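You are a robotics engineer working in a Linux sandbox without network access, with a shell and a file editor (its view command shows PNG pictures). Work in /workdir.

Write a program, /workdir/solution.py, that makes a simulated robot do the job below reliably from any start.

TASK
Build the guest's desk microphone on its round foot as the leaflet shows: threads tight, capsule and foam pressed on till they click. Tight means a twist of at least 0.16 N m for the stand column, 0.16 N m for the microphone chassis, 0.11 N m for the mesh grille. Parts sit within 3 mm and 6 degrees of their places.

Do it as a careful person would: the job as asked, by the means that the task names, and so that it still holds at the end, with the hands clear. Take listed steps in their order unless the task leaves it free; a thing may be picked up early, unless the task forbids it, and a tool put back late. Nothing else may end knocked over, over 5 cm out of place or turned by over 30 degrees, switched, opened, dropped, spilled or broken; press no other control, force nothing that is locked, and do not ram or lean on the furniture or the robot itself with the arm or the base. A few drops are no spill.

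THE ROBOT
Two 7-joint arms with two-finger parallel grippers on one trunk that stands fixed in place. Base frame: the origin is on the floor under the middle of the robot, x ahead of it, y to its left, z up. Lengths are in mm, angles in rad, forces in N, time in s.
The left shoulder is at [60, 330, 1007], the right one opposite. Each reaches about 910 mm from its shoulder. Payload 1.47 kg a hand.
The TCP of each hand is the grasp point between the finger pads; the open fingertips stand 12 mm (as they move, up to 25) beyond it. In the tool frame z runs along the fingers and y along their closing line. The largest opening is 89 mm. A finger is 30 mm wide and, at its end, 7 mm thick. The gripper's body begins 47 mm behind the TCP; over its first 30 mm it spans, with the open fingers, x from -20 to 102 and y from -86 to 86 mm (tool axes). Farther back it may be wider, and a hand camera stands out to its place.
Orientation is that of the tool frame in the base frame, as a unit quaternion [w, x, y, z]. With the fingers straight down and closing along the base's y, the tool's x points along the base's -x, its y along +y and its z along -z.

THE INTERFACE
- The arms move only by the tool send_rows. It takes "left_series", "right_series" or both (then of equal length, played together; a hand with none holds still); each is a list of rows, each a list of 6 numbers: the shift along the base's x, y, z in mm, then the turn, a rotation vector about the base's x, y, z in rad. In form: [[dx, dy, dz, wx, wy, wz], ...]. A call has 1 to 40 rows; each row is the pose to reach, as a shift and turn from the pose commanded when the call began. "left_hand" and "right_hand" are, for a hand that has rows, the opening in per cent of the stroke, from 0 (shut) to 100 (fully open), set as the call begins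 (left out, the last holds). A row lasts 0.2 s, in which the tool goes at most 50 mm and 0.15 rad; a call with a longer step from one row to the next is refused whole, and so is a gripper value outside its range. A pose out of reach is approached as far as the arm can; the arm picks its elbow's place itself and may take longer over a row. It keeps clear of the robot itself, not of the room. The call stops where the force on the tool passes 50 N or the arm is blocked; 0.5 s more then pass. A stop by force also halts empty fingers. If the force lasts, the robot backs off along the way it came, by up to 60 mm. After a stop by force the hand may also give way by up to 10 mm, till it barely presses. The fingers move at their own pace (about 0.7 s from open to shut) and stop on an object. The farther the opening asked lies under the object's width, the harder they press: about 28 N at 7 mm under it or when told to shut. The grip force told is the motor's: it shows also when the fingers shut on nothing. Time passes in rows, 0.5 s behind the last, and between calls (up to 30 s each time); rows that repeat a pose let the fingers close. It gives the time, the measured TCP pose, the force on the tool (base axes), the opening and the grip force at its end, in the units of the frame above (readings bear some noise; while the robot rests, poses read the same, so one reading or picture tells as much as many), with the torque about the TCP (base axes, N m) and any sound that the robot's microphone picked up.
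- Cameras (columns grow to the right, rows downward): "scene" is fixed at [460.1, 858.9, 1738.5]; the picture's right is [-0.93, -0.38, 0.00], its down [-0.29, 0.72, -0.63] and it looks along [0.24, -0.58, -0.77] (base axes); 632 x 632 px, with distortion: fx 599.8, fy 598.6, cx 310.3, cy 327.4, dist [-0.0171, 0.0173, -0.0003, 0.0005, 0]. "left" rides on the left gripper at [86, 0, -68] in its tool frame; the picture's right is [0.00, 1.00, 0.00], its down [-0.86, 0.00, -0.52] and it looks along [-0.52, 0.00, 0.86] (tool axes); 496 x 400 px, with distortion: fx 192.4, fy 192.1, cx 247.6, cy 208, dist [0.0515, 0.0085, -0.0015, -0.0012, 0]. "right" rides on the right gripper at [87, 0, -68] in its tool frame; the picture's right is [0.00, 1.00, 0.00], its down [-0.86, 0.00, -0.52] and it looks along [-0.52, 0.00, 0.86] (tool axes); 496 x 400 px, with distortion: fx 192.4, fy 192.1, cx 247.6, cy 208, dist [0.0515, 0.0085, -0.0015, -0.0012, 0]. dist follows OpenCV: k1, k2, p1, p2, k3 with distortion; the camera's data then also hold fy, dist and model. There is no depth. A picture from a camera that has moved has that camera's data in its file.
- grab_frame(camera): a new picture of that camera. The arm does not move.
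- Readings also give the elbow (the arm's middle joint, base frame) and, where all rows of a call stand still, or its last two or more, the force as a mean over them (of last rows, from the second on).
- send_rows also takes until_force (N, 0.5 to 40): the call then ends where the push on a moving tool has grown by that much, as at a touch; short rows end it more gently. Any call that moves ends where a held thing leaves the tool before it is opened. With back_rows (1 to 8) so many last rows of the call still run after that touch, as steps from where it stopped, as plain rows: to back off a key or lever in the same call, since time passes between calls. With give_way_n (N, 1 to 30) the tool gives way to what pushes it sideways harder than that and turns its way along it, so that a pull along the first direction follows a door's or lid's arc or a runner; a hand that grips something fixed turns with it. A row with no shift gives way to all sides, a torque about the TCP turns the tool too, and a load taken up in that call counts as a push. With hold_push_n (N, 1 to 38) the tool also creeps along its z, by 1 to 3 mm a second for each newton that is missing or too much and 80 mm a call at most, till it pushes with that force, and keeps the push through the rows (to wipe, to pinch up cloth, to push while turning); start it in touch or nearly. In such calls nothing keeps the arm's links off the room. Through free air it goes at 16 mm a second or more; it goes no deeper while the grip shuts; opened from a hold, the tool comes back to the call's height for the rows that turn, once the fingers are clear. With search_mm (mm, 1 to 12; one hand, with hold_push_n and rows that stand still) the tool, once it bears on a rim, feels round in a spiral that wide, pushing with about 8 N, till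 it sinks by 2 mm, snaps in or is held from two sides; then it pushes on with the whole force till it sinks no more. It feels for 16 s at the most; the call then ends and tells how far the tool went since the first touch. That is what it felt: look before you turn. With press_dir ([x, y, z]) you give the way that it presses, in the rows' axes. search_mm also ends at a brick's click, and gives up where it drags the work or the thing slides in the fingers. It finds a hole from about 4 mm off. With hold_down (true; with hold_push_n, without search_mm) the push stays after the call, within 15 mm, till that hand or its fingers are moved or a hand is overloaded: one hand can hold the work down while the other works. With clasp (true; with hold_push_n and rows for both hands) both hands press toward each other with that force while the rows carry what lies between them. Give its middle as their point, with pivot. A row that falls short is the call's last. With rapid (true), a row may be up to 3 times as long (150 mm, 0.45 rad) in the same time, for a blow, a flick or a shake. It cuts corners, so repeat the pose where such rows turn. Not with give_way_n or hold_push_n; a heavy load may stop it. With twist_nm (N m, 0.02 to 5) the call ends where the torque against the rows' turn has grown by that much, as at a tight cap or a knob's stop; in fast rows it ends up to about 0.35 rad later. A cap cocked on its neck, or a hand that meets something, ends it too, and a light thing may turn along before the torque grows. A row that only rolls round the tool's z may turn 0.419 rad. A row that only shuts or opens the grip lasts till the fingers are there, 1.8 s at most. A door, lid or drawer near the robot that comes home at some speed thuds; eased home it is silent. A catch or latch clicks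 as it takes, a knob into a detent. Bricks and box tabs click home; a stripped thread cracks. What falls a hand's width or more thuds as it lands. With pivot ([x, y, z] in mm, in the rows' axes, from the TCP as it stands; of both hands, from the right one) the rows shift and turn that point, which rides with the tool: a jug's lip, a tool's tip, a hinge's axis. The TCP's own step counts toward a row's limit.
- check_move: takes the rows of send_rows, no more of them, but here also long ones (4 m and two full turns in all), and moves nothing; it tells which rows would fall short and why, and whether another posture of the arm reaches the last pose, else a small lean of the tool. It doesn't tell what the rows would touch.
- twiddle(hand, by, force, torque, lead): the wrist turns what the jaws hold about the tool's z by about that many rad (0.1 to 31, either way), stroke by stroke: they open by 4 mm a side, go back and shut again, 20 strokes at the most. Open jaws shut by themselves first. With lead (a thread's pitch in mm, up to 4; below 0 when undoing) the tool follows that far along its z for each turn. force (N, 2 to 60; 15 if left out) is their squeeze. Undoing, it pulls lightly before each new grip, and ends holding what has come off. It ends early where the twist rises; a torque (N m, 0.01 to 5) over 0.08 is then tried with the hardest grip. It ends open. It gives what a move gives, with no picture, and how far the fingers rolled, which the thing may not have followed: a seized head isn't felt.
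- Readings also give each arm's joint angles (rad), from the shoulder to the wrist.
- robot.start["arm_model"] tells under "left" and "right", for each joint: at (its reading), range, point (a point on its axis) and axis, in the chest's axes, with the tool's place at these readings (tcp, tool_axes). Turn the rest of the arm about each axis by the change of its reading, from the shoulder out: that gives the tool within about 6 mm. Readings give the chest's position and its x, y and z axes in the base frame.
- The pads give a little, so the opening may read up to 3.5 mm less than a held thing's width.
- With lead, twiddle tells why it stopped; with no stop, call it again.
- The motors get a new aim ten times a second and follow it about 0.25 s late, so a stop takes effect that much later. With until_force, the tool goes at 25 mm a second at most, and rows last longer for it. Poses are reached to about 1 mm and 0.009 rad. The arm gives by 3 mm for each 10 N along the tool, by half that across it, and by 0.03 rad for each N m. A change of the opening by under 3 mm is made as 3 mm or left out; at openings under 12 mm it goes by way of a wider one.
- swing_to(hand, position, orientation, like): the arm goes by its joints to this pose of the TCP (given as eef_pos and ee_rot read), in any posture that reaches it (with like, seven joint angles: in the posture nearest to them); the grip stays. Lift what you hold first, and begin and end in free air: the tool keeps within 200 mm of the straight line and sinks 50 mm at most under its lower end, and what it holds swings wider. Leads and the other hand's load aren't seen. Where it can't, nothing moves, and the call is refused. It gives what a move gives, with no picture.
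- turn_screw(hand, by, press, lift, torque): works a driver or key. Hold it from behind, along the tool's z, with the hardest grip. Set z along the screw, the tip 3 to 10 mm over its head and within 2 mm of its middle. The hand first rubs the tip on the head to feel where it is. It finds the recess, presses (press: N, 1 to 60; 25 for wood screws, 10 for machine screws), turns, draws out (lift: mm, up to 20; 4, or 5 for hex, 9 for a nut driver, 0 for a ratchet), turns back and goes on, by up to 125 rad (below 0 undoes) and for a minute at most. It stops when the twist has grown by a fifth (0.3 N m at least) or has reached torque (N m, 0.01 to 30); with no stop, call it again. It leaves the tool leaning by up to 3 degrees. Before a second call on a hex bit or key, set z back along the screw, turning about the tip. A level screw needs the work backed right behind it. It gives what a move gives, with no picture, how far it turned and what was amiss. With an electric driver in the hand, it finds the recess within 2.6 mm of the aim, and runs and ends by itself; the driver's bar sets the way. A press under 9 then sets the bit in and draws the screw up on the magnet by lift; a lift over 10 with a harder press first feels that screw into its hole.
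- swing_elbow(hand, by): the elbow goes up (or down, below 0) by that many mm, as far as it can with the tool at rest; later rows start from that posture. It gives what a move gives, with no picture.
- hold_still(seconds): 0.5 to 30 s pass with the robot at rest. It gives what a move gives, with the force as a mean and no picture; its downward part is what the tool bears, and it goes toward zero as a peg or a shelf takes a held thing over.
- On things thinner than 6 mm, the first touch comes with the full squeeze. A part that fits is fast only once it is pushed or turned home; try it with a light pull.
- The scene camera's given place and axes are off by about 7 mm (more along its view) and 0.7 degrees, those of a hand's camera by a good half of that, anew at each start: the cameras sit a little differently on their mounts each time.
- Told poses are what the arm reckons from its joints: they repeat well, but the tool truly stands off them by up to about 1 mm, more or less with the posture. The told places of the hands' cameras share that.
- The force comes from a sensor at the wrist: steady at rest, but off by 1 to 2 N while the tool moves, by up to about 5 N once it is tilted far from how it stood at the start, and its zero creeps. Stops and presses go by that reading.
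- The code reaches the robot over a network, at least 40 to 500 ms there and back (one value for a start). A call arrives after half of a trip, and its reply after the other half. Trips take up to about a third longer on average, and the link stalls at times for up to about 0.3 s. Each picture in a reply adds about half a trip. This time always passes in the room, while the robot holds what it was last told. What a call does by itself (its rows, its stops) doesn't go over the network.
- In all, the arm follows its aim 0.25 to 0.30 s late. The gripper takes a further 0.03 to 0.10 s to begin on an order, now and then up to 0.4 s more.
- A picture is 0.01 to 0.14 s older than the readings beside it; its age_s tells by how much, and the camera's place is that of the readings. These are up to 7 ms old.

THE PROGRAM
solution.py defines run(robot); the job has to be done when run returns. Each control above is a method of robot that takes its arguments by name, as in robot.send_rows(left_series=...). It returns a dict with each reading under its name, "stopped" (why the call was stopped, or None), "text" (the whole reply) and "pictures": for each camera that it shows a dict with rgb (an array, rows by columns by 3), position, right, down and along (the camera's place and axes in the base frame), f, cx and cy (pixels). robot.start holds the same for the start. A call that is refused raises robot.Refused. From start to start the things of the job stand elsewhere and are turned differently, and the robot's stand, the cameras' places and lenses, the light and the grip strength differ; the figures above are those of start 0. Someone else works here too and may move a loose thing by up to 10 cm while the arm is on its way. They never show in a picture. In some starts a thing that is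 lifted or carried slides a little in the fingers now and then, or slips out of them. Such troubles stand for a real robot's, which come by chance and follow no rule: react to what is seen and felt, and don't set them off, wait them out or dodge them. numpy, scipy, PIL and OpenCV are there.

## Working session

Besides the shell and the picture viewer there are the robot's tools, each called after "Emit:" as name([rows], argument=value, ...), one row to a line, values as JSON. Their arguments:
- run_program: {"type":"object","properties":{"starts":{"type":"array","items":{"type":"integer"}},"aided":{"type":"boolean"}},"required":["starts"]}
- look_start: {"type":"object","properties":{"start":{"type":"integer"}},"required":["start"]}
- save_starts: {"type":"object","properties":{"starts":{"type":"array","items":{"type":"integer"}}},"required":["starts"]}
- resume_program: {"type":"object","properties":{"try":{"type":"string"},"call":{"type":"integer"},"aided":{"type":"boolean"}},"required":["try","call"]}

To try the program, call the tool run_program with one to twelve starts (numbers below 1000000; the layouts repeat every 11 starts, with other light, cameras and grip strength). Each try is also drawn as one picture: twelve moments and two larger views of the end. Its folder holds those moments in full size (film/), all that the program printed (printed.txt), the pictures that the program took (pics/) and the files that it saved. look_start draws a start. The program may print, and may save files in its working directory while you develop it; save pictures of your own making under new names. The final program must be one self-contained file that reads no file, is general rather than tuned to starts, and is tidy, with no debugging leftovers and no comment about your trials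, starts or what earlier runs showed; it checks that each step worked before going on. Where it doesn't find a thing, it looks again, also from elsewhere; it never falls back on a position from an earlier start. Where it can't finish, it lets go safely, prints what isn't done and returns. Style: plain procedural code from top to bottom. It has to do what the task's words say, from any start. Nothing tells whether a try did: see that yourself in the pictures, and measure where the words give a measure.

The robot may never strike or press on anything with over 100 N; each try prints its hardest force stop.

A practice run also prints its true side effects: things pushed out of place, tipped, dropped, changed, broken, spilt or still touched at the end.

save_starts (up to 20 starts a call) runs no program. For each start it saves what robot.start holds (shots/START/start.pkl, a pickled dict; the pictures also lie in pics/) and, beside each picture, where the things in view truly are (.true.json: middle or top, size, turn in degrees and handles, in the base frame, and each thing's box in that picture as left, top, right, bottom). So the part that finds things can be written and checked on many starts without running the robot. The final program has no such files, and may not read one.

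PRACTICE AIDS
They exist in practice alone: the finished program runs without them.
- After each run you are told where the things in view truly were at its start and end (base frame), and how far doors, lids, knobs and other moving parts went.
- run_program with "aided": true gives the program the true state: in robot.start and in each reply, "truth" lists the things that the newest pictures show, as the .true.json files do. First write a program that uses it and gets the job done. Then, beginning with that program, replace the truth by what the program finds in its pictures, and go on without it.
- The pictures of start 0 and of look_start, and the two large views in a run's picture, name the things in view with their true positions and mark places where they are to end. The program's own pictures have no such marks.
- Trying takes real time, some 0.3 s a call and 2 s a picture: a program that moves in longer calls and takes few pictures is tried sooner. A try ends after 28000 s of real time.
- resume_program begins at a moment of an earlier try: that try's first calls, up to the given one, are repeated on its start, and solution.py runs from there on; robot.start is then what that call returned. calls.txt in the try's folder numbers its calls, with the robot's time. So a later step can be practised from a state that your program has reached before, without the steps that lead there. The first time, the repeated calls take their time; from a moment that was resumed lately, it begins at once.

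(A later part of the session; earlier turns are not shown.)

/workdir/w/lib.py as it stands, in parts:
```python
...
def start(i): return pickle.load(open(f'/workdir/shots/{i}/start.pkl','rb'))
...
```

View /workdir/w/a.png

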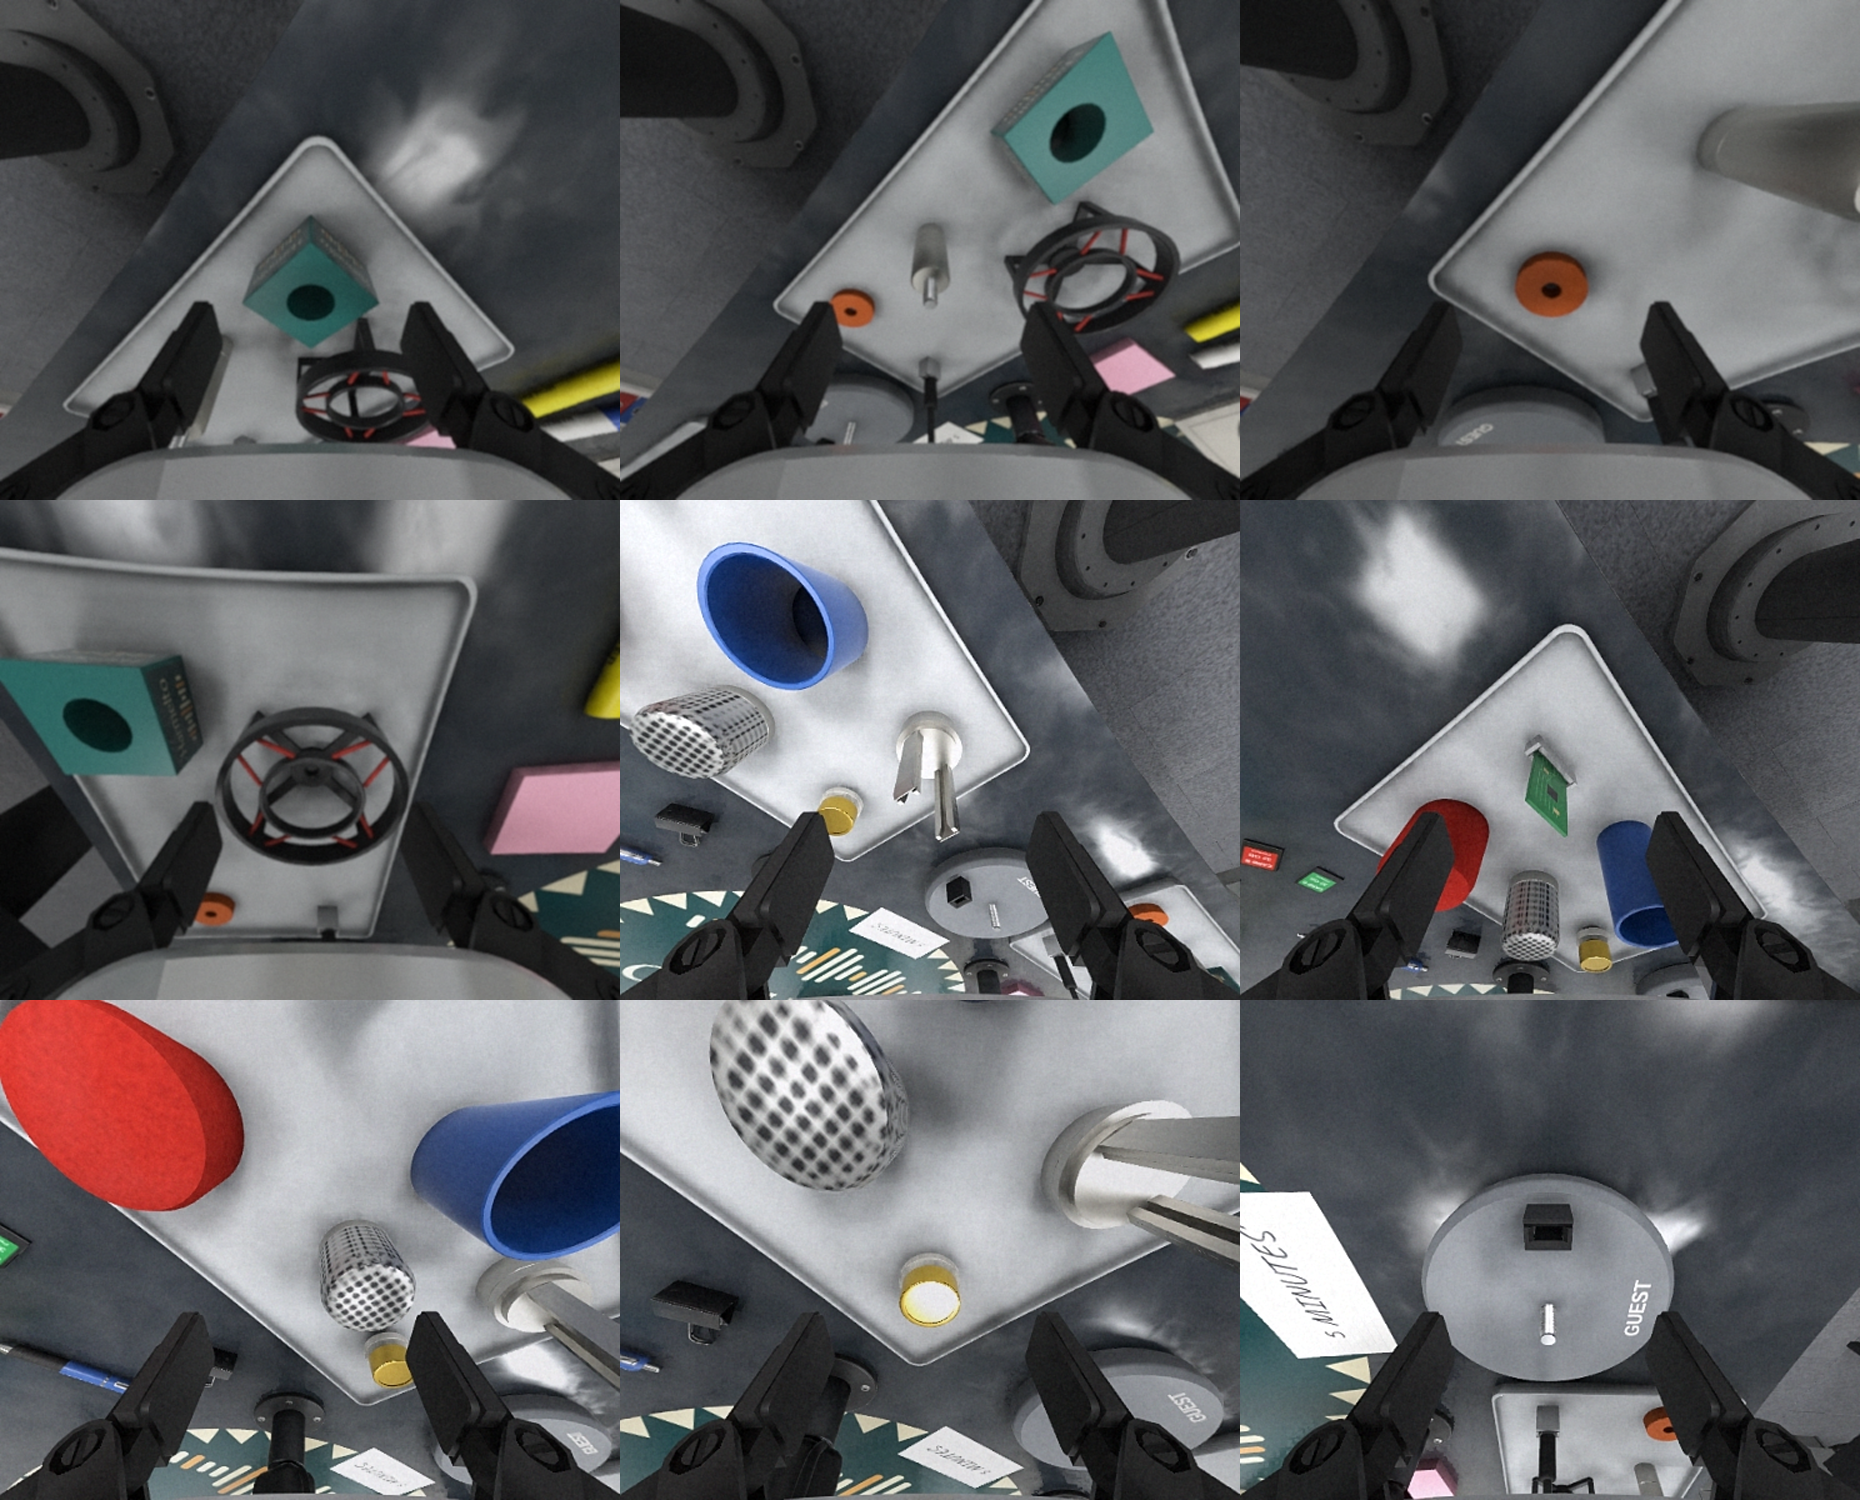

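```bash
cd /workdir/w; python3 -c "
from lib import *
for i in range(20):
    T={}
    for f in glob.glob(f'../shots/{i}/pics/*.true.json'):
        for t in json.load(open(f))['things']: T[t['name'].split()[-1]]=t
    s=f'{i:2d} '
    for base,names in (('column',['ring','cube','mount','screen']),('sleeve',['chassis','board','capsule','grille','windscreen'])):
        if base not in T: s+=' none |'; continue
        b=T[base]; a=np.radians(b['yaw']+90); R=np.array([[np.cos(a),np.sin(a)],[-np.sin(a),np.cos(a)]])
        s+=f'{b[\"centre\"][0]:.0f},{b[\"centre\"][1]:.0f},{b[\"yaw\"]+90:.0f}: '
        for n in names:
            if n in T:
                d=R@(np.array(T[n]['centre'][:2])-b['centre'][:2]); s+=f'({d[0]:.0f},{d[1]:.0f},{T[n][\"yaw\"]-b[\"yaw\"]:.0f}) '
            else: s+='(-) '
        s+='| '
    if 'foot' in T: s+=str(T['foot']['centre'][:2])
    st=start(i)
    print(s); print('     ',st['left_eef_pos'],st['right_eef_pos'],st['chest position'])
ims=[cv2.resize(start(i)['pictures']['scene']['rgb'][:,:,::-1],(474,474)) for i in range(12)]
cv2.imwrite('a.png',np.vstack([np.hstack(ims[i:i+4]) for i in range(0,12,4)]))
"
```

```text
 0 577,255,3: (0,-105,0) (1,105,0) (96,65,0) (115,-112,0) | 587,-276,-5: (0,99,0) (2,-100,0) (100,100,0) (100,-0,0) (101,-100,0) | 
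      [446.7, 672.1, 1041.4] [345.7, -610.4, 1100.4] [-0.0, -0.0, 1006.9]
 1 572,352,-2: (1,-105,0) (-1,105,0) (95,65,0) (115,-112,0) | 591,-212,-1: (0,100,0) (2,-100,0) (100,100,0) (100,-0,0) (101,-100,0) | 
      [388.8, 251.3, 1073.8] [377.1, -574.3, 1070.5] [-0.0, 0.0, 1006.9]
 2 525,269,5: (-0,-105,0) (0,104,0) (95,64,0) (115,-113,0) | 530,-274,-4: (1,100,0) (1,-99,0) (101,99,0) (100,-0,0) (99,-100,0) | 
      [446.1, 223.5, 1004.9] [536.6, -261.4, 1010.7] [0.1, -0.1, 1007.0]
 3 584,298,-4: (-1,-105,0) (1,104,0) (96,64,0) (114,-113,0) | 566,-298,6: (1,100,0) (2,-100,0) (100,100,0) (101,0,0) (100,-100,0) | [670.0, 0.0]
      [419.4, 195.9, 1087.7] [436.0, -158.4, 1069.1] [0.0, 0.1, 1006.9]
 4 634,218,1: (-1,-105,0) (1,105,0) (95,64,0) (114,-113,0) | 606,-354,2: (0,100,0) (2,-100,0) (101,100,0) (100,-0,0) (100,-101,0) | 
      [472.0, 641.4, 999.8] [323.0, -631.8, 1077.3] [-0.2, -0.0, 1007.0]
 5 610,337,2: (0,-105,0) (1,105,0) (95,65,0) (115,-112,0) | 638,-234,-3: (-0,100,0) (1,-99,0) (100,100,0) (100,0,0) (99,-100,0) | 
      [401.8, 229.2, 1041.4] [459.7, -656.7, 1080.3] [0.0, -0.1, 1007.1]
 6 563,314,4: (-0,-105,0) (-1,105,0) (95,66,0) (115,-111,0) | 558,-230,2: (-1,100,0) (2,-100,0) (100,101,0) (100,1,0) (101,-100,0) | 
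      [469.8, 292.5, 993.7] [459.3, -657.1, 991.7] [0.0, 0.1, 1007.1]
 7 507,309,-1: (1,-105,0) (-1,105,0) (94,66,0) (115,-111,0) | 517,-250,-6: (-0,100,0) (2,-100,0) (100,100,0) (100,0,0) (100,-100,0) | [620.0, 50.0]
      [428.9, 172.8, 1017.3] [436.5, -153.8, 1006.4] [0.0, -0.0, 1007.0]
 8 579,344,-5: (0,-104,0) (1,105,0) (96,66,0) (115,-112,0) | 565,-238,5: (-0,100,0) (2,-100,0) (100,101,0) (100,0,0) (101,-99,0) | [670.0, 50.0]
      [402.1, 229.5, 1082.9] [443.7, -132.9, 1043.2] [0.0, -0.2, 1007.2]
 9 571,222,-4: (-1,-105,0) (1,104,0) (95,65,0) (114,-112,0) | 559,-319,2: (0,100,0) (1,-100,0) (101,100,0) (100,-0,0) (100,-101,0) | [670.0, -50.0]
      [437.8, 148.6, 1007.3] [327.8, -627.8, 1089.3] [-0.1, 0.1, 1007.0]
10 604,287,5: (-1,-105,0) (1,104,0) (96,64,0) (115,-113,0) | 623,-296,2: (-2,100,0) (3,-100,0) (99,101,0) (100,2,0) (101,-99,0) | [720.0, 0.0]
      [441.6, 138.4, 995.9] [419.5, -195.0, 1050.6] [-0.1, 0.0, 1007.1]
11 577,255,3: (0,-105,0) (1,105,0) (96,65,0) (115,-112,0) | 587,-276,-5: (0,99,0) (2,-100,0) (100,100,0) (100,-0,0) (101,-100,0) | [670.0, 0.0]
      [366.2, 138.2, 1088.6] [423.5, -187.4, 1042.4] [0.1, -0.1, 1006.9]
12 572,352,-2: (1,-105,0) (-1,105,0) (95,65,0) (115,-112,0) | 591,-212,-1: (0,100,0) (2,-100,0) (100,100,0) (100,-0,0) (101,-100,0) | 
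      [436.5, 245.5, 1049.8] [377.5, -574.4, 1089.4] [0.2, 0.0, 1007.0]
13 525,269,5: (-0,-105,0) (0,104,0) (95,64,0) (115,-113,0) | 530,-274,-4: (1,100,0) (1,-99,0) (101,99,0) (100,-0,0) (99,-100,0) | 
      [430.0, 171.6, 1040.7] [348.8, -608.2, 992.2] [-0.2, 0.1, 1006.9]
14 584,298,-4: (-1,-105,0) (1,104,0) (96,64,0) (114,-113,0) | 566,-298,6: (1,100,0) (2,-100,0) (100,100,0) (101,0,0) (100,-100,0) | [670.0, 0.0]
      [416.8, 200.4, 1063.9] [405.4, -223.3, 1048.8] [0.1, 0.1, 1007.1]
15 634,218,1: (-1,-105,0) (1,105,0) (95,64,0) (114,-113,0) | 606,-354,2: (0,100,0) (2,-100,0) (101,100,0) (100,-0,0) (100,-101,0) | 
      [433.7, 161.0, 1072.9] [323.1, -631.8, 994.3] [0.1, 0.0, 1006.9]
16 610,337,2: (0,-105,0) (1,105,0) (95,65,0) (115,-112,0) | 638,-234,-3: (-0,100,0) (1,-99,0) (100,100,0) (100,0,0) (99,-100,0) | 
      [407.9, 218.4, 1099.3] [460.0, -656.4, 1077.6] [-0.0, 0.0, 1006.9]
17 562,314,4: (1,-105,0) (0,105,0) (96,65,0) (116,-111,0) | 558,-230,2: (-1,100,0) (3,-100,0) (100,101,0) (100,1,0) (101,-100,0) | 
      [399.4, 233.6, 1057.5] [459.1, -657.2, 1015.0] [0.1, 0.1, 1007.0]
18 507,309,-1: (1,-105,0) (-1,105,0) (94,66,0) (115,-111,0) | 517,-250,-6: (-0,100,0) (2,-100,0) (100,100,0) (100,0,0) (100,-100,0) | [620.0, 50.0]
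      [341.4, 615.1, 1088.0] [437.8, -149.4, 1028.1] [-0.1, -0.0, 1007.0]
19 579,344,-5: (0,-104,0) (1,105,0) (96,65,0) (115,-112,0) | 565,-238,5: (-0,100,0) (2,-100,0) (100,101,0) (100,0,0) (101,-99,0) | [670.0, 50.0]
      [413.5, 208.0, 1041.5] [372.9, -579.2, 1084.3] [0.0, -0.1, 1007.1]
```

View /workdir/w/a.png

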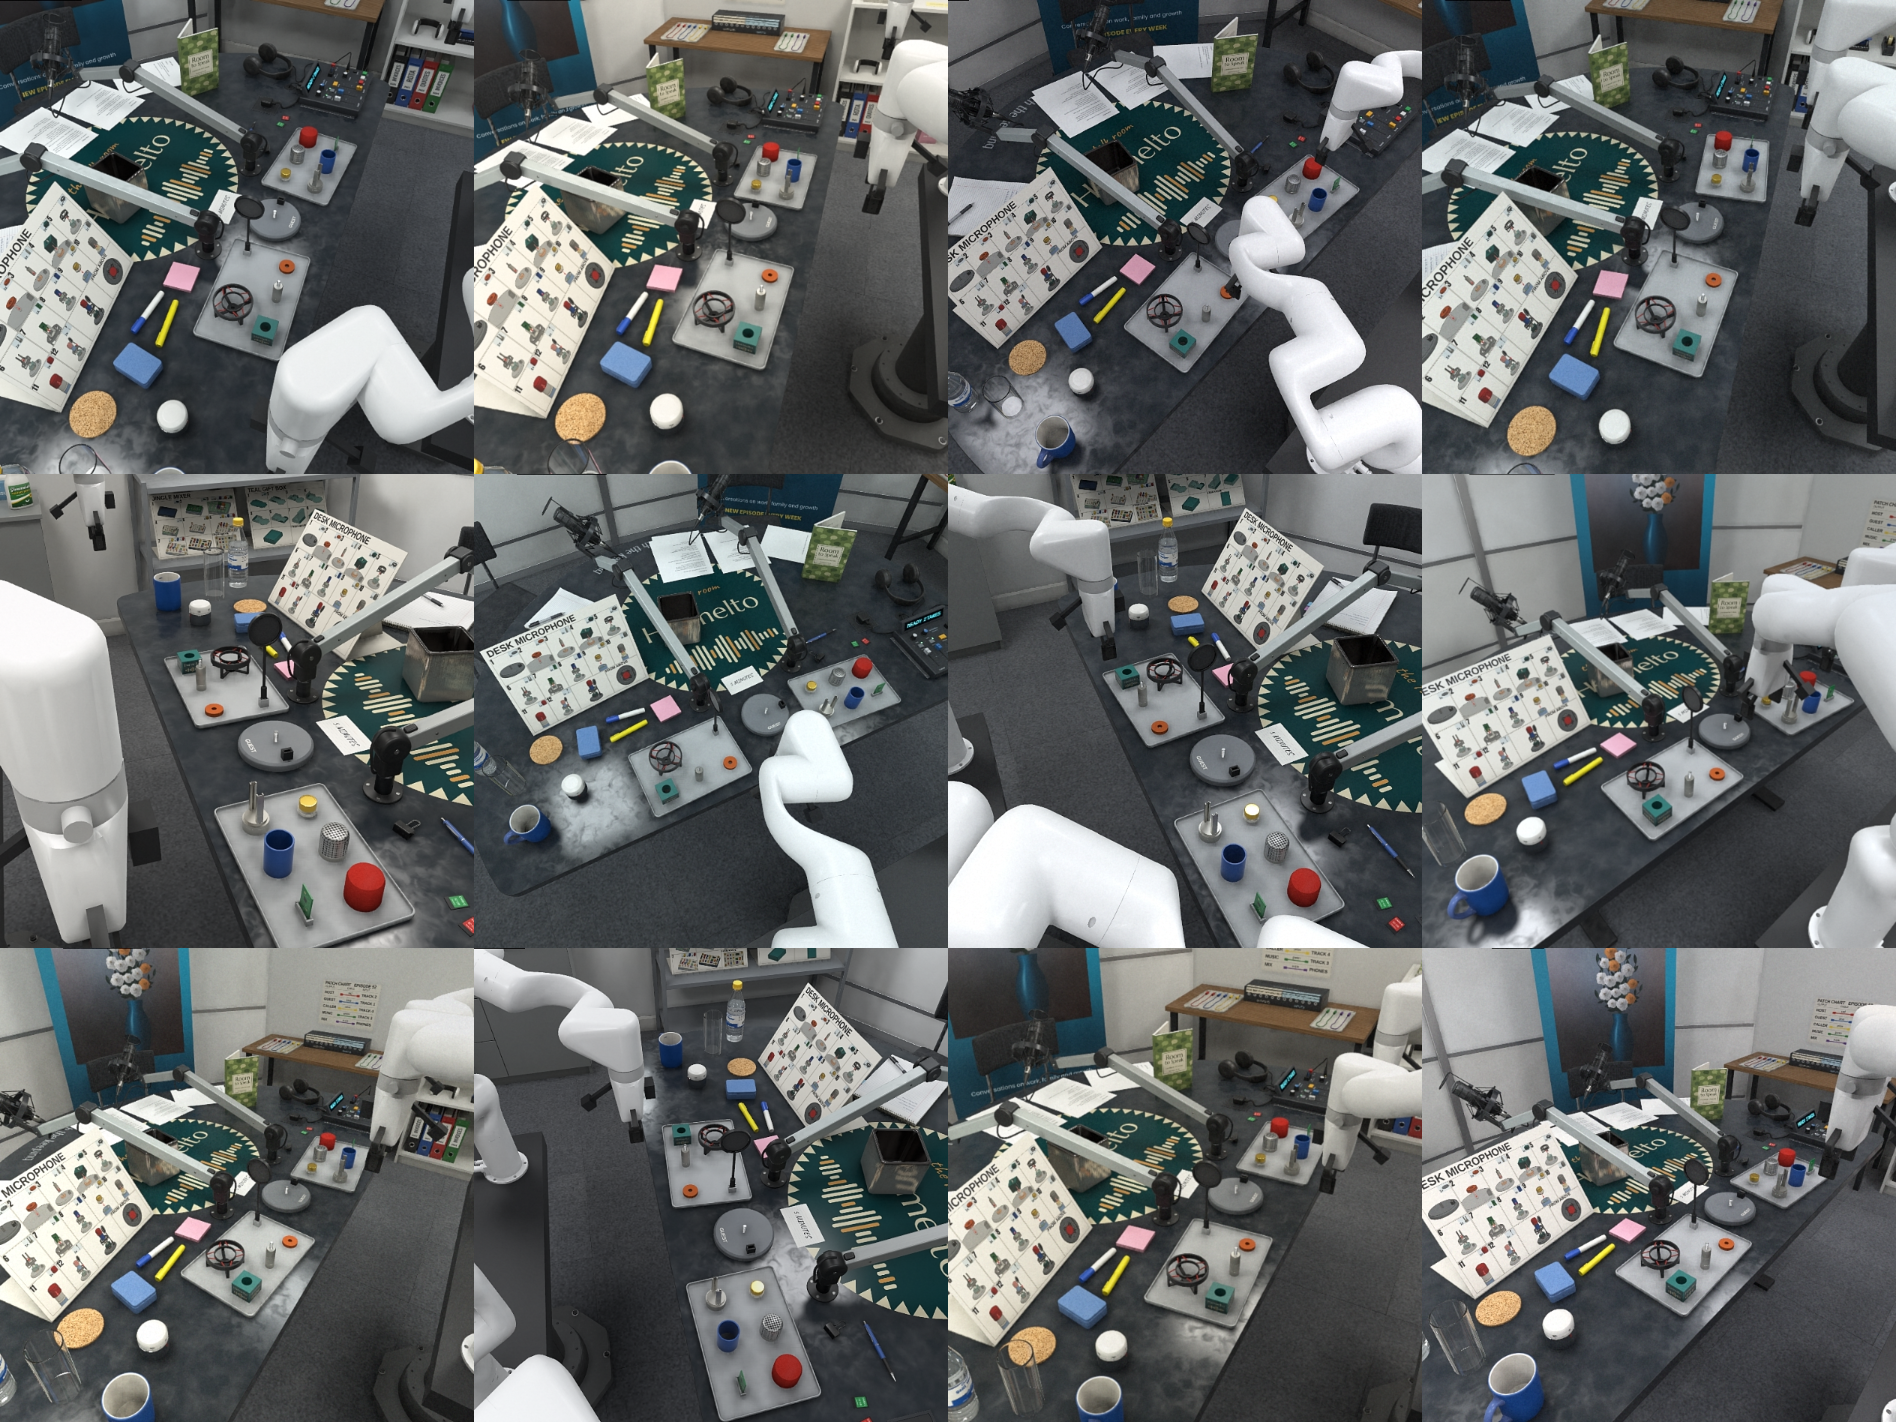

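```bash
cd /workdir; sed -n '/^def run/,$p' runs/006_start7/solution.py; cut -c1-260 runs/006_start7/printed.txt | head -50; sed -n '/^def run/,$p' runs/007_start4/solution.py;  cut -c1-260 runs/007_start4/printed.txt | head -30; python3 -c "
import sys; sys.path.insert(0,'w')
from lib import *
for i in range(12):
    s=start(i); print(s['left_joint angles'],s['right_joint angles'],s['left_ee_rot'],s['right_ee_rot'])
print(start(0)['arm_model']['left'])
"
```

```text
def run(robot):
    S['robot'] = robot; upd(robot.start)
    h = 'left'; R = down(-.6)
    swing('right', [400, -400, 1000], down(0))
    swing(h, [450, 100, 950], R)
    mv(h, [*tp('foot'), 850], R, hand=30); fine(h, [*tp('foot'), 798], R); grip(h, 0)
    mv(h, [530, 30, 798], R, step=8); show('dragged', h, 'foot'); grip(h, 30); rel(h, [0, 0, 60], 2)
    pick(h, 'ring', 779, -1.57, 65, 835)
    over(h, 'ring', 825, -1.57, 835); shot(h, 'ring')
    rel(h, [0, 0, -40], 20, until_force=4); show('down', h, 'ring', 'foot')
    grip(h, 60); rel(h, [0, 0, 90], 3); show('left', h, 'ring', 'foot')
    pick(h, 'column', 812, -1.57, 50, 865)
    over(h, 'column', 857, -1.57, 865); shot(h, 'column')
    rel(h, [0, 0, -30], 30, until_force=4); show('down', h, 'column', 'foot')
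    for i in range(6):
        rel(h, [0, 0, 0], 1, w=(0, 0, -.15)); show('turn', h, 'column')
    for i in range(5):
        upd(robot.twiddle(hand=h, by=4., force=25, torque=.25, lead=1.5)); show('tw', h, 'column', 'foot')
swing right [ 400 -400 1000] -> [399.9, -400.2, 999.7] [-0.632, -0.469, 0.361, 2.363, 0.176, 1.23, -0.367] None
swing left [450 100 950] -> [450.4, 99.8, 949.5] [0.532, -0.031, 0.0, 2.129, 0.0, 1.051, -0.068] None
dragged [534.2, 33.4, 797.4] F [6.8, 2.0, 0.1] T [-0.05, -0.11, 0.0] w 9.7 27.1  ('foot', [535.0, 33.0, 772.0], -90.0, 0)
grip ring [505.5, 204.4, 778.9] F [0.1, -0.4, 0.2] T [0.05, 0.0, 0.01] w 40.5 26.3  ('ring', [506.0, 204.0, 759.0], -91.0, 0)
lifted [506.4, 203.6, 834.5] F [-0.2, -0.4, -0.5] T [0.06, -0.02, 0.0] w 40.5 26.3  ('ring', [507.0, 203.0, 815.0], -91.0, 0)
over [533.5, 34.4, 824.5] F [-0.2, -0.2, 0.1] T [0.04, -0.04, 0.0] w 40.5 26.1  ('ring', [534.0, 34.0, 805.0], -91.0, 0) ('foot', [535.0, 33.0, 772.0], -90.0, 0)
down [533.9, 34.5, 794.6] F [-0.1, -0.2, 0.6] T [0.03, -0.01, -0.01] w 40.5 26.4 ["stopped in row 18 (left hand): the force on the tool changed by as much as was asked; the commanded pose now lies on the row's line, as far along as the tool got"] ('ring', [534
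left [533.9, 34.2, 885.3] F [-0.7, -0.5, 0.0] T [0.07, -0.1, 0.0] w 59.6 0.0  ('ring', [534.0, 34.0, 775.0], -91.0, 0) ('foot', [535.0, 33.0, 772.0], -90.0, 0)
grip column [494.5, 473.0, 811.2] F [0.8, -0.1, 0.2] T [0.03, 0.05, 0.01] w 23.9 26.3  ('column', [495.0, 473.0, 795.0], -85.0, 0)
lifted [494.6, 473.3, 866.0] F [0.0, 0.1, -1.1] T [-0.01, 0.01, -0.01] w 23.9 27.2  ('column', [495.0, 473.0, 849.0], -85.0, 0)
Traceback (most recent call last):
  File "solution.py", line 90, in run
    over(h, 'column', 857, -1.57, 865); shot(h, 'column')
    ~~~~^^^^^^^^^^^^^^^^^^^^^^^^^^^^^^
  File "solution.py", line 75, in over
    mv(h, [*tp('foot'), hi], R, step=30)
            ~~^^^^^^^^
  File "solution.py", line 67, in tp
    def tp(n): return np.array(T(n)['centre'][:2])
                               ~~~~^^^^^^^^^^
TypeError: 'NoneType' object is not subscriptable
def run(robot):
    S['robot'] = robot; upd(robot.start)
    p = robot.start['pictures']['scene']; h = 'right'
    c = p['position'] + 560 * p['along'] + 170 * p['down']
    R = np.c_[p['right'], np.cross(p['down'], p['right']), p['down']]
    swing(h, c, R); shot('scene', 'a'); S['shots']['a']['tool'] = pose(h)
    mv(h, c, R @ Rz(np.pi / 2)); shot('scene', 'b'); S['shots']['b']['tool'] = pose(h)
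    grip(h, 45); shot('scene', 'c'); S['shots']['c']['tool'] = pose(h)
    grip(h, 0); shot('scene', 'd'); S['shots']['d']['tool'] = pose(h)
    shot(h, 'e')
swing right [ 448.7 -624.2 1053.4] -> [448.9, -624.2, 1053.1] [-0.454, -0.049, 0.066, 1.96, -0.642, 1.253, 0.141] None
[-0.436, 0.133, -0.312, 1.676, 0.042, 1.34, 2.388] [-0.686, -0.258, -0.077, 1.927, -0.019, 1.473, 2.382] [0.0, -0.001, 1.0, 0.0] [0.0, 0.0, 1.0, 0.001]
[1.431, -0.815, -0.782, 2.15, -0.541, 1.625, -2.34] [-0.843, -0.271, 0.161, 2.021, 0.044, 1.389, 2.447] [0.002, -0.001, 1.0, 0.0] [0.0, 0.0, 1.0, 0.0]
[1.314, -0.44, -0.899, 2.183, -0.358, 1.264, -2.566] [1.892, -0.56, -1.459, 1.866, -0.569, 1.381, -2.566] [0.0, 0.001, 1.0, 0.0] [0.0, 0.001, 1.0, 0.0]
[1.26, -0.454, -0.705, 2.011, -0.288, 1.489, -2.51] [1.143, -0.283, -0.614, 1.983, -0.166, 1.395, -2.564] [0.0, 0.0, 1.0, -0.001] [0.001, 0.002, 1.0, 0.0]
[-0.595, 0.136, -0.054, 1.782, 0.007, 1.222, 2.489] [-0.791, -0.265, -0.054, 1.998, -0.014, 1.408, 2.302] [0.0, 0.0, 1.0, 0.001] [0.0, 0.0, 1.0, 0.0]
[0.641, -0.438, -0.29, 2.232, -0.126, 1.333, -2.735] [-0.497, 0.136, -0.206, 1.557, 0.028, 1.452, 2.438] [0.0, 0.0, 1.0, 0.0] [0.0, 0.0, 1.0, 0.0]
[1.339, -0.503, -1.066, 2.164, -0.457, 1.269, -2.665] [-0.632, 0.14, -0.059, 1.799, 0.009, 1.203, 2.449] [0.0, 0.0, 1.0, 0.0] [0.0, 0.0, 1.0, 0.0]
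[0.684, -0.267, -0.251, 2.162, -0.07, 1.239, -2.679] [1.452, -0.342, -0.897, 2.133, -0.284, 1.243, -2.464] [0.0, 0.001, 1.0, 0.0] [0.0, 0.0, 1.0, -0.002]
[0.632, -0.429, -0.271, 2.108, -0.112, 1.45, -2.744] [0.963, -0.183, -0.449, 1.997, -0.08, 1.309, -2.594] [0.0, 0.0, 1.0, 0.0] [0.0, 0.003, 1.0, 0.0]
[0.696, -0.197, -0.229, 2.128, -0.047, 1.206, -2.655] [-0.986, -0.264, 0.126, 1.962, 0.031, 1.442, 2.271] [-0.001, 0.001, 1.0, 0.0] [-0.001, -0.002, 1.0, -0.001]
[0.812, -0.169, -0.326, 2.129, -0.058, 1.175, -2.628] [1.145, -0.422, -0.646, 2.121, -0.255, 1.372, -2.548] [-0.001, 0.0, 1.0, 0.0] [0.0, 0.0, 1.0, 0.0]
[0.773, -0.398, -0.169, 2.077, -0.066, 1.461, -2.517] [1.148, -0.393, -0.649, 2.124, -0.239, 1.34, -2.548] [-0.001, 0.001, 1.0, 0.001] [0.0, 0.002, 1.0, 0.0]
{'at': [-0.43581, 0.13282, -0.31206, 1.67482, 0.04154, 1.34024, 2.38813], 'range': [[-3.05433, 3.05433], [-2.02458, 2.05949], [-3.05433, 3.05433], [-0.05236, 3.15905], [-3.05433, 3.05433], [-1.65806, 3.10669], [-3.05433, 3.05433]], 'point': [[60.0, 330.0, 0.0], [60.0, 330.0, 0.0], [95.2, 346.4, 290.4], [133.2, 381.9, 283.8], [391.2, 620.1, 281.1], [391.2, 620.1, 281.1], [446.6, 672.2, 184.1]], 'axis': [[0.0, 0.0, -1.0], [-0.4221, 0.9065, 0.0], [-0.12, -0.0559, -0.9912], [-0.6777, 0.7343, 0.0406], [-0.7092, -0.6671, 0.2281], [-0.6852, 0.7284, 0.0002], [-0.0001, -0.0004, 1.0]], 'slides': [False, False, False, False, False, False, False], 'tcp': [446.6, 672.3, 34.3], 'tool_axes': [[-1.0, -0.0014, -0.0001], [-0.0014, 1.0, 0.0004], [0.0001, 0.0004, -1.0]]}
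```

```bash
mkdir -p /workdir/src; cd /workdir/src; cat > m.py <<'E'
import numpy as np
import cv2
from scipy.spatial.transform import Rotation

SIDE = {'left': 1, 'right': -1}
SHOULDER = {hand: np.array([60., 330. * side, 1007.]) for hand, side in SIDE.items()}
DESK, TRAY, FOOT_TOP = 750., 754., 770.
SIZE = dict(ring=(21, 10), column=(12, 82), cube=(37, 36), mount=(50, 42), screen=(38, 228), chassis=(24, 88),
            board=(17, 54), sleeve=(24, 64), capsule=(18, 30), grille=(24, 50), foam=(30, 54))
state = {'loose': {}, 'built': [], 'foot': None, 'far': 2000.}


def tool_axes(yaw, pitch=0.):
    """Fingers down, the camera toward yaw, the fingers swung toward the camera's side by pitch."""
    return Rotation.from_euler('ZY', [yaw, -pitch]).as_matrix() * [1, -1, -1]


def tcp(hand):
    return np.array(state['reply'][hand + '_eef_pos'], float)


def axes(hand):
    return Rotation.from_quat(np.roll(state['reply'][hand + '_ee_rot'], -1)).as_matrix()


def width(hand):
    return state['reply'][hand + '_grip_width']


def wrap(angle, period=2 * np.pi):
    return (angle + period / 2) % period - period / 2


def outward(hand, place):
    return np.arctan2(place[1] - SHOULDER[hand][1], place[0] - SHOULDER[hand][0])


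def pose(hand):
    """The hand's pose as x, y, z, yaw, pitch."""
    place, turn = tcp(hand), axes(hand)
    ahead = outward(hand, place)
    yaw = ahead + wrap(np.arctan2(turn[0, 1], -turn[1, 1]) - ahead)
    return np.r_[place, yaw, np.arctan2(turn[2, 0], -turn[2, 2])]


def reachable(hand, goal, stretch=637.):
    along = tool_axes(*goal[3:])[:, 2]
    wrist = np.asarray(goal[:3]) - 247 * along - SHOULDER[hand]
    axial = wrist @ along
    return (np.hypot(axial, np.linalg.norm(wrist - axial * along) - 76) < stretch
            and abs(goal[3] - outward(hand, goal)) < 2.65)


def send(hand, rows, opening=None, **options):
    if opening is not None:
        options[hand + '_hand'] = float(np.clip(opening / .89, 0, 100))
    options[hand + '_series'] = np.asarray(rows, float).tolist()
    state['reply'] = state['robot'].send_rows(**options)
    return state['reply']


def between(start, goals, step, turn):
    poses = []
    for goal in np.atleast_2d(np.asarray(goals, float)):
        change = goal - start
        count = int(np.ceil(max(1e-3, np.linalg.norm(change[:3]) / step, np.linalg.norm(change[3:]) / turn)))
        poses += [start + change * (k + 1) / count for k in range(count)]
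        start = goal
    return poses


def move(hand, goals, opening=None, step=40., **options):
    """Goes through the poses in straight lines."""
    poses = between(pose(hand), goals, step, .135)
    for first in range(0, len(poses), 40):
        rows = [np.zeros(6)]
        for goal in poses[first:first + 40]:
            turn = Rotation.from_matrix(tool_axes(*goal[3:]) @ axes(hand).T).as_rotvec()
            if np.linalg.norm(turn - rows[-1][3:]) > np.pi:
                turn *= 1 - 2 * np.pi / np.linalg.norm(turn)
            rows.append(np.r_[goal[:3] - tcp(hand), turn])
        reply = send(hand, rows[1:], opening, **options)
        if reply['stopped']:
            break
    return reply


def settle(hand, goal, within=.35):
    for _ in range(3):
        if np.linalg.norm(tcp(hand)[:2] - goal[:2]) < within:
            break
        move(hand, goal)


def grip(hand, opening):
    return send(hand, [np.zeros(6)], opening)


def roll(hand, angle, sink=0., opening=None):
    """Turns the upright hand about its own axis, anticlockwise seen from above."""
    count = int(np.ceil(abs(angle) / .39))
    return send(hand, np.outer(np.arange(1, count + 1) / count, [0, 0, -sink, 0, 0, angle]), opening)


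def hand_spheres(opening):
    spheres = [(60, 0, -85, 18), (95, 0, -82, 19), (-42, 0, -100, 20), (0, 0, -190, 42), (0, 0, -240, 45)]
    for side in (1, -1):
        spheres += [(x, side * (opening / 2 + 5), z, 7) for x in (-9, 9) for z in (17, 2, -13)]
        spheres += [(0, side * (opening / 2 + 18), -30, 15), (0, side * (38 + .42 * opening), -58, 16),
                    (0, side * 20, -68, 24), (0, side * 24, -100, 30), (0, side * 16, -145, 38)]
    return np.array(spheres, float)


def obstacles(skip):
    """Upright cylinders as x, y, radius, bottom, top."""
    found = []
    for name, (x, y, yaw) in state['loose'].items():
        if name == skip:
            continue
        if name == 'screen':
            found += [(x + d * np.cos(yaw), y + d * np.sin(yaw), 16, 906, 983) for d in (-24, 0, 24)]
            found.append((x, y, 12, TRAY, 906))
        else:
            found.append((x, y, SIZE[name][0], TRAY, TRAY + SIZE[name][1]))
    if state['foot'] is not None and skip != 'foot':
        x, y, yaw = state['foot']
        found += [(x, y, 78, DESK, FOOT_TOP), (x, y, 5, DESK, 794), (x + 60 * np.cos(yaw), y + 60 * np.sin(yaw), 14, DESK, 792)]
    found.append((state['far'] + 1e4, 0, 1e4, 0, 950))
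    return np.array(found, float)


def clearance(poses, spheres, skip):
    things = obstacles(skip)
    centres = np.array([p[:3] + spheres[:, :3] @ tool_axes(*p[3:]).T for p in poses])[:, :, None]
    aside = np.linalg.norm(centres[..., :2] - things[:, :2], axis=-1) - things[:, 2]
    above = np.maximum(things[:, 3] - centres[..., 2], centres[..., 2] - things[:, 4])
    return (np.hypot(aside.clip(0), above.clip(0)) - spheres[:, 3, None]).min()


def route(hand, start, goal, spheres, skip):
    """The shortest of some simple ways between two poses that keeps clear of the things; else the clearest."""
    start, goal = np.asarray(start, float), np.asarray(goal, float)
    wanted = min(18., clearance([start, goal], spheres, skip) - 1)
    best = (-np.inf, [goal])
    for rise, back in ((0, 0), (25, 0), (0, 50), (25, 50), (60, 0), (25, 100), (60, 60), (100, 0), (60, 120), (100, 80), (100, 160), (170, 120)):
        level = max(start[2], goal[2]) + rise
        way = [np.r_[start[:2], level, start[3:]], np.r_[goal[:2], level, goal[3:]], goal]
        if back:
            lane = min(start[0], goal[0]) - back
            way[1:1] = [np.r_[lane, way[0][1:]], np.r_[lane, way[1][1:]]]
        way = [b for a, b in zip([start] + way, way) if np.abs(a - b).max() > .01] or [goal]
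        if not all(reachable(hand, p, 645) for p in way[:-1]):
            continue
        gap = clearance(between(start, way, 12, .12), spheres, skip)
        if gap >= wanted:
            return gap, way
        if gap > best[0]:
            best = (gap, way)
    return best
E
cat > x1.py <<'E'
import pickle, time
SH = []
TR = {}
def truth(r):
    for t in r.get('truth') or []:
        n = t['name'].split()[-1]; TR['foam' if n == 'windscreen' else n] = t
def snap(h, tag):
    r = state['robot'].grab_frame(camera=h); truth(r)
    p = dict(r['pictures'][h]); p['rgb'] = cv2.imencode('.png', p['rgb'])[1]
    SH.append(dict(p, tag=tag, hand=h, tcp=tcp(h), axes=axes(h), width=width(h), truth=dict(TR), seen=[t['name'] for t in r.get('truth') or []]))
    for n in SIZE:
        if n in TR and TR[n]['foot_top_z'][0] < 757: state['loose'][n] = np.r_[TR[n]['centre'][:2], np.radians(TR[n]['yaw'] + 90)]
    if 'foot' in TR: state['foot'] = np.r_[TR['foot']['centre'][:2], np.radians(TR['foot']['yaw'])]
def note(tag, h):
    r = state['reply']
    extra = [l[:90] for l in r['text'].split('\n') if not l.startswith(('time_s', 'left_', 'right_', 'chest', 'left joints', 'right joints'))]
    if extra: print('   !', tag, extra, r[h + '_eef_pos'], r[h + '_joint angles'])
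def travel(h, goal, opening=None, skip=None, load=None, step=40.):
    sp = hand_spheres(max(opening or 0, width(h)))
    if load is not None: sp = np.r_[sp, load]
    gap, way = route(h, pose(h), goal, sp, skip)
    if gap < 5: print('   tight', round(gap), np.round(goal, 1))
    move(h, way, opening, step); note('travel', h)
def inhand(h, n):
    truth(state['reply']); t = TR[n]
    return np.round((np.array(t['centre']) - tcp(h)) @ axes(h), 1).tolist(), round(np.degrees(wrap(np.radians(t['yaw']) - pose(h)[3]))), t['tilt'], width(h)
GRIP = dict(ring=(779, 62), column=(812, 50), cube=(796, 76), mount=(803, 14), chassis=(830, 62), board=(818, 26), sleeve=(815, 70), capsule=(796, 56), grille=(790, 70), foam=(795, 82))
def choose(h, n, skip=None):
    x, y, yaw = state['loose'][n]; z, w = GRIP[n]; hov = TRAY + SIZE[n][1] + 38
    yaws = {'cube': yaw + np.arange(-2, 3) * np.pi / 2, 'mount': yaw + np.arange(-2, 3) * np.pi / 2, 'chassis': yaw + np.arange(-1, 2) * np.pi, 'board': yaw + np.array([-.5, .5]) * np.pi}.get(n, np.arange(-3.2, 3.3, .2))
    best = None
    for a in yaws:
        for pitch in (0, .15, -.15, .3, -.3):
            g = np.array([x, y, z, a, pitch]); top = np.array([x, y, max(hov, z + 60), a, pitch])
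            if not reachable(h, top): continue
            c = min(clearance(between(g, top, 10, 1) + [g], hand_spheres(w), n), 25) - 3 * abs(a - pose(h)[3]) - 60 * abs(pitch)
            if best is None or c > best[0]: best = (c, g)
    return best[1], hov
def run(robot):
    try: run1(robot)
    finally: pickle.dump(SH, open('shots.pkl', 'wb'))
def run1(robot):
    t0 = time.time()
    state.update(robot=robot, reply=robot.start); truth(robot.start)
    for h, s in SIDE.items():
        p = pose(h); move(h, [min(p[0], 430), p[1], max(p[2], 1060), p[3], 0])
        q = np.roll(Rotation.from_matrix(tool_axes(0, .35)).as_quat(), 1)
        state['reply'] = robot.swing_to(hand=h, position=[500., 370. * s, 1060.], orientation=q.tolist(), like=[0, -.4, 0, 2., 0, 1.9, 0]); note('swing', h)
        print(state['reply'][h + '_joint angles'], state['reply']['time_s'])
    for h, s in SIDE.items():
        snap(h, 'ov0')
        move(h, [560, 270 * s, 1025, 0, .2]); snap(h, 'ov1')
        move(h, [560, 90 * s, 1025, 0, .3]); snap(h, 'ov2'); note('ov', h)
        move(h, [450, 330 * s, 1025, 0, 0])
    state['far'] = max(v[0] for v in state['loose'].values()) + 75
    fx, fy, _ = state['foot']
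    wx = min(fx, 60 + np.sqrt(655 ** 2 - (fy + 330) ** 2), 60 + np.sqrt(690 ** 2 - (fy - 330) ** 2))
    if fx - wx > 3:
        h = 'left' if fy > 10 else 'right'; a = outward(h, [fx, fy])
        pitch = next(p for p in (0, .15, .3, .45, .6) if reachable(h, [fx, fy, 835, a, p]))
        off = -12 * tool_axes(a, pitch)[:, 2] + [0, 0, 786 + 12 * pitch]
        far = state['far']; state['far'] = 2000
        travel(h, [fx + off[0], fy + off[1], 835, a, pitch], 40); snap(h, 'foot_hover'); fx, fy, _ = state['foot']
        move(h, [fx + off[0], fy + off[1], off[2], a, pitch], step=15); grip(h, 0)
        move(h, [wx - 4 + off[0], fy + off[1], off[2], a, pitch], step=10); grip(h, 40); send(h, [[0, 0, 40, 0, 0, 0]]); snap(h, 'foot_pulled')
        print('pulled', h, pitch, (fx, fy), round(wx), TR['foot']['centre'], TR['foot']['yaw'])
        travel(h, [450, 330 * SIDE[h], 950, 0, 0]); state['far'] = far
    print('t', state['reply']['time_s'], round(time.time() - t0))
    for h, names in (('left', ['ring', 'column', 'cube', 'mount']), ('right', ['chassis', 'board', 'sleeve', 'capsule', 'grille', 'foam'])):
        f = state['foot']; a = outward(h, f)
        travel(h, [f[0], f[1], 960, a, 0], 80); snap(h, 'cal')
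        move(h, [f[0], f[1], 830, a, 0]); snap(h, 'cal')
        roll(h, 2.1); snap(h, 'cal'); roll(h, -4.2); snap(h, 'cal')
        send(h, np.outer([1, 2, 3], [0, 0, 40, 0, 0, 0])); snap(h, 'cal')
        for n in names:
            was = state['loose'][n].copy()
            for _ in range(3):
                g, hov = choose(h, n)
                travel(h, np.r_[g[:2], hov, g[3:]], GRIP[n][1] if n != 'mount' else 80); snap(h, n + '_hover')
                if np.linalg.norm(state['loose'][n][:2] - g[:2]) < 4: break
                print('   MOVED', n, np.round(state['loose'][n] - was, 2))
            if n == 'mount': grip(h, 14)
            move(h, g, step=15); settle(h, g); note('down', h)
            grip(h, {'mount': 36, 'foam': 56}.get(n, 0)); snap(h, n + '_grip'); i0 = inhand(h, n); here = pose(h)
            move(h, g + [0, 0, 60, 0, 0], step=15); note('lift', h); i1 = inhand(h, n)
            r = SIZE[n][0]; load = [((r - 5) * np.cos(k), (r - 5) * np.sin(k), g[2] - TRAY - 5, 5) for k in np.arange(0, 6.2, .52)]
            travel(h, [f[0], f[1], g[2] + 110, g[3], g[4]], None, n, load, 30); snap(h, n + '_over'); i2 = inhand(h, n)
            travel(h, g + [0, 0, 60, 0, 0], None, n, load, 30); i3 = inhand(h, n)
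            print(n, np.round(g[3:], 1), i0, *[i if np.abs(np.subtract(i[0], i0[0])).max() > 1.3 or abs(i[1] - i0[1]) > 2 or abs(i[2] - i0[2]) > 1 else '=' for i in (i1, i2, i3)])
            move(h, here + [0, 0, 25, 0, 0]); settle(h, here + [0, 0, 25, 0, 0]); move(h, here, step=5, until_force=4)
            grip(h, GRIP[n][1]); move(h, np.r_[g[:2], hov, g[3:]])
        if h == 'left':
            c = state['loose']['screen']
            travel(h, [c[0] - 110, c[1], 1000, c[2], .65], 50); snap(h, 'screen_a')
            move(h, [c[0] - 50, c[1], 1012, c[2], .65]); snap(h, 'screen_b')
            move(h, [c[0] - 160, c[1], 1012, c[2], .65])
            travel(h, [c[0] - 90, c[1] + 90, 905, -.8, 1.2], 89); snap(h, 'screen_c')
        travel(h, [450, 330 * SIDE[h], 950, 0, 0])
    print('t', state['reply']['time_s'], round(time.time() - t0))
E
cat m.py x1.py > ../solution.py
```

```text
(no output)
```

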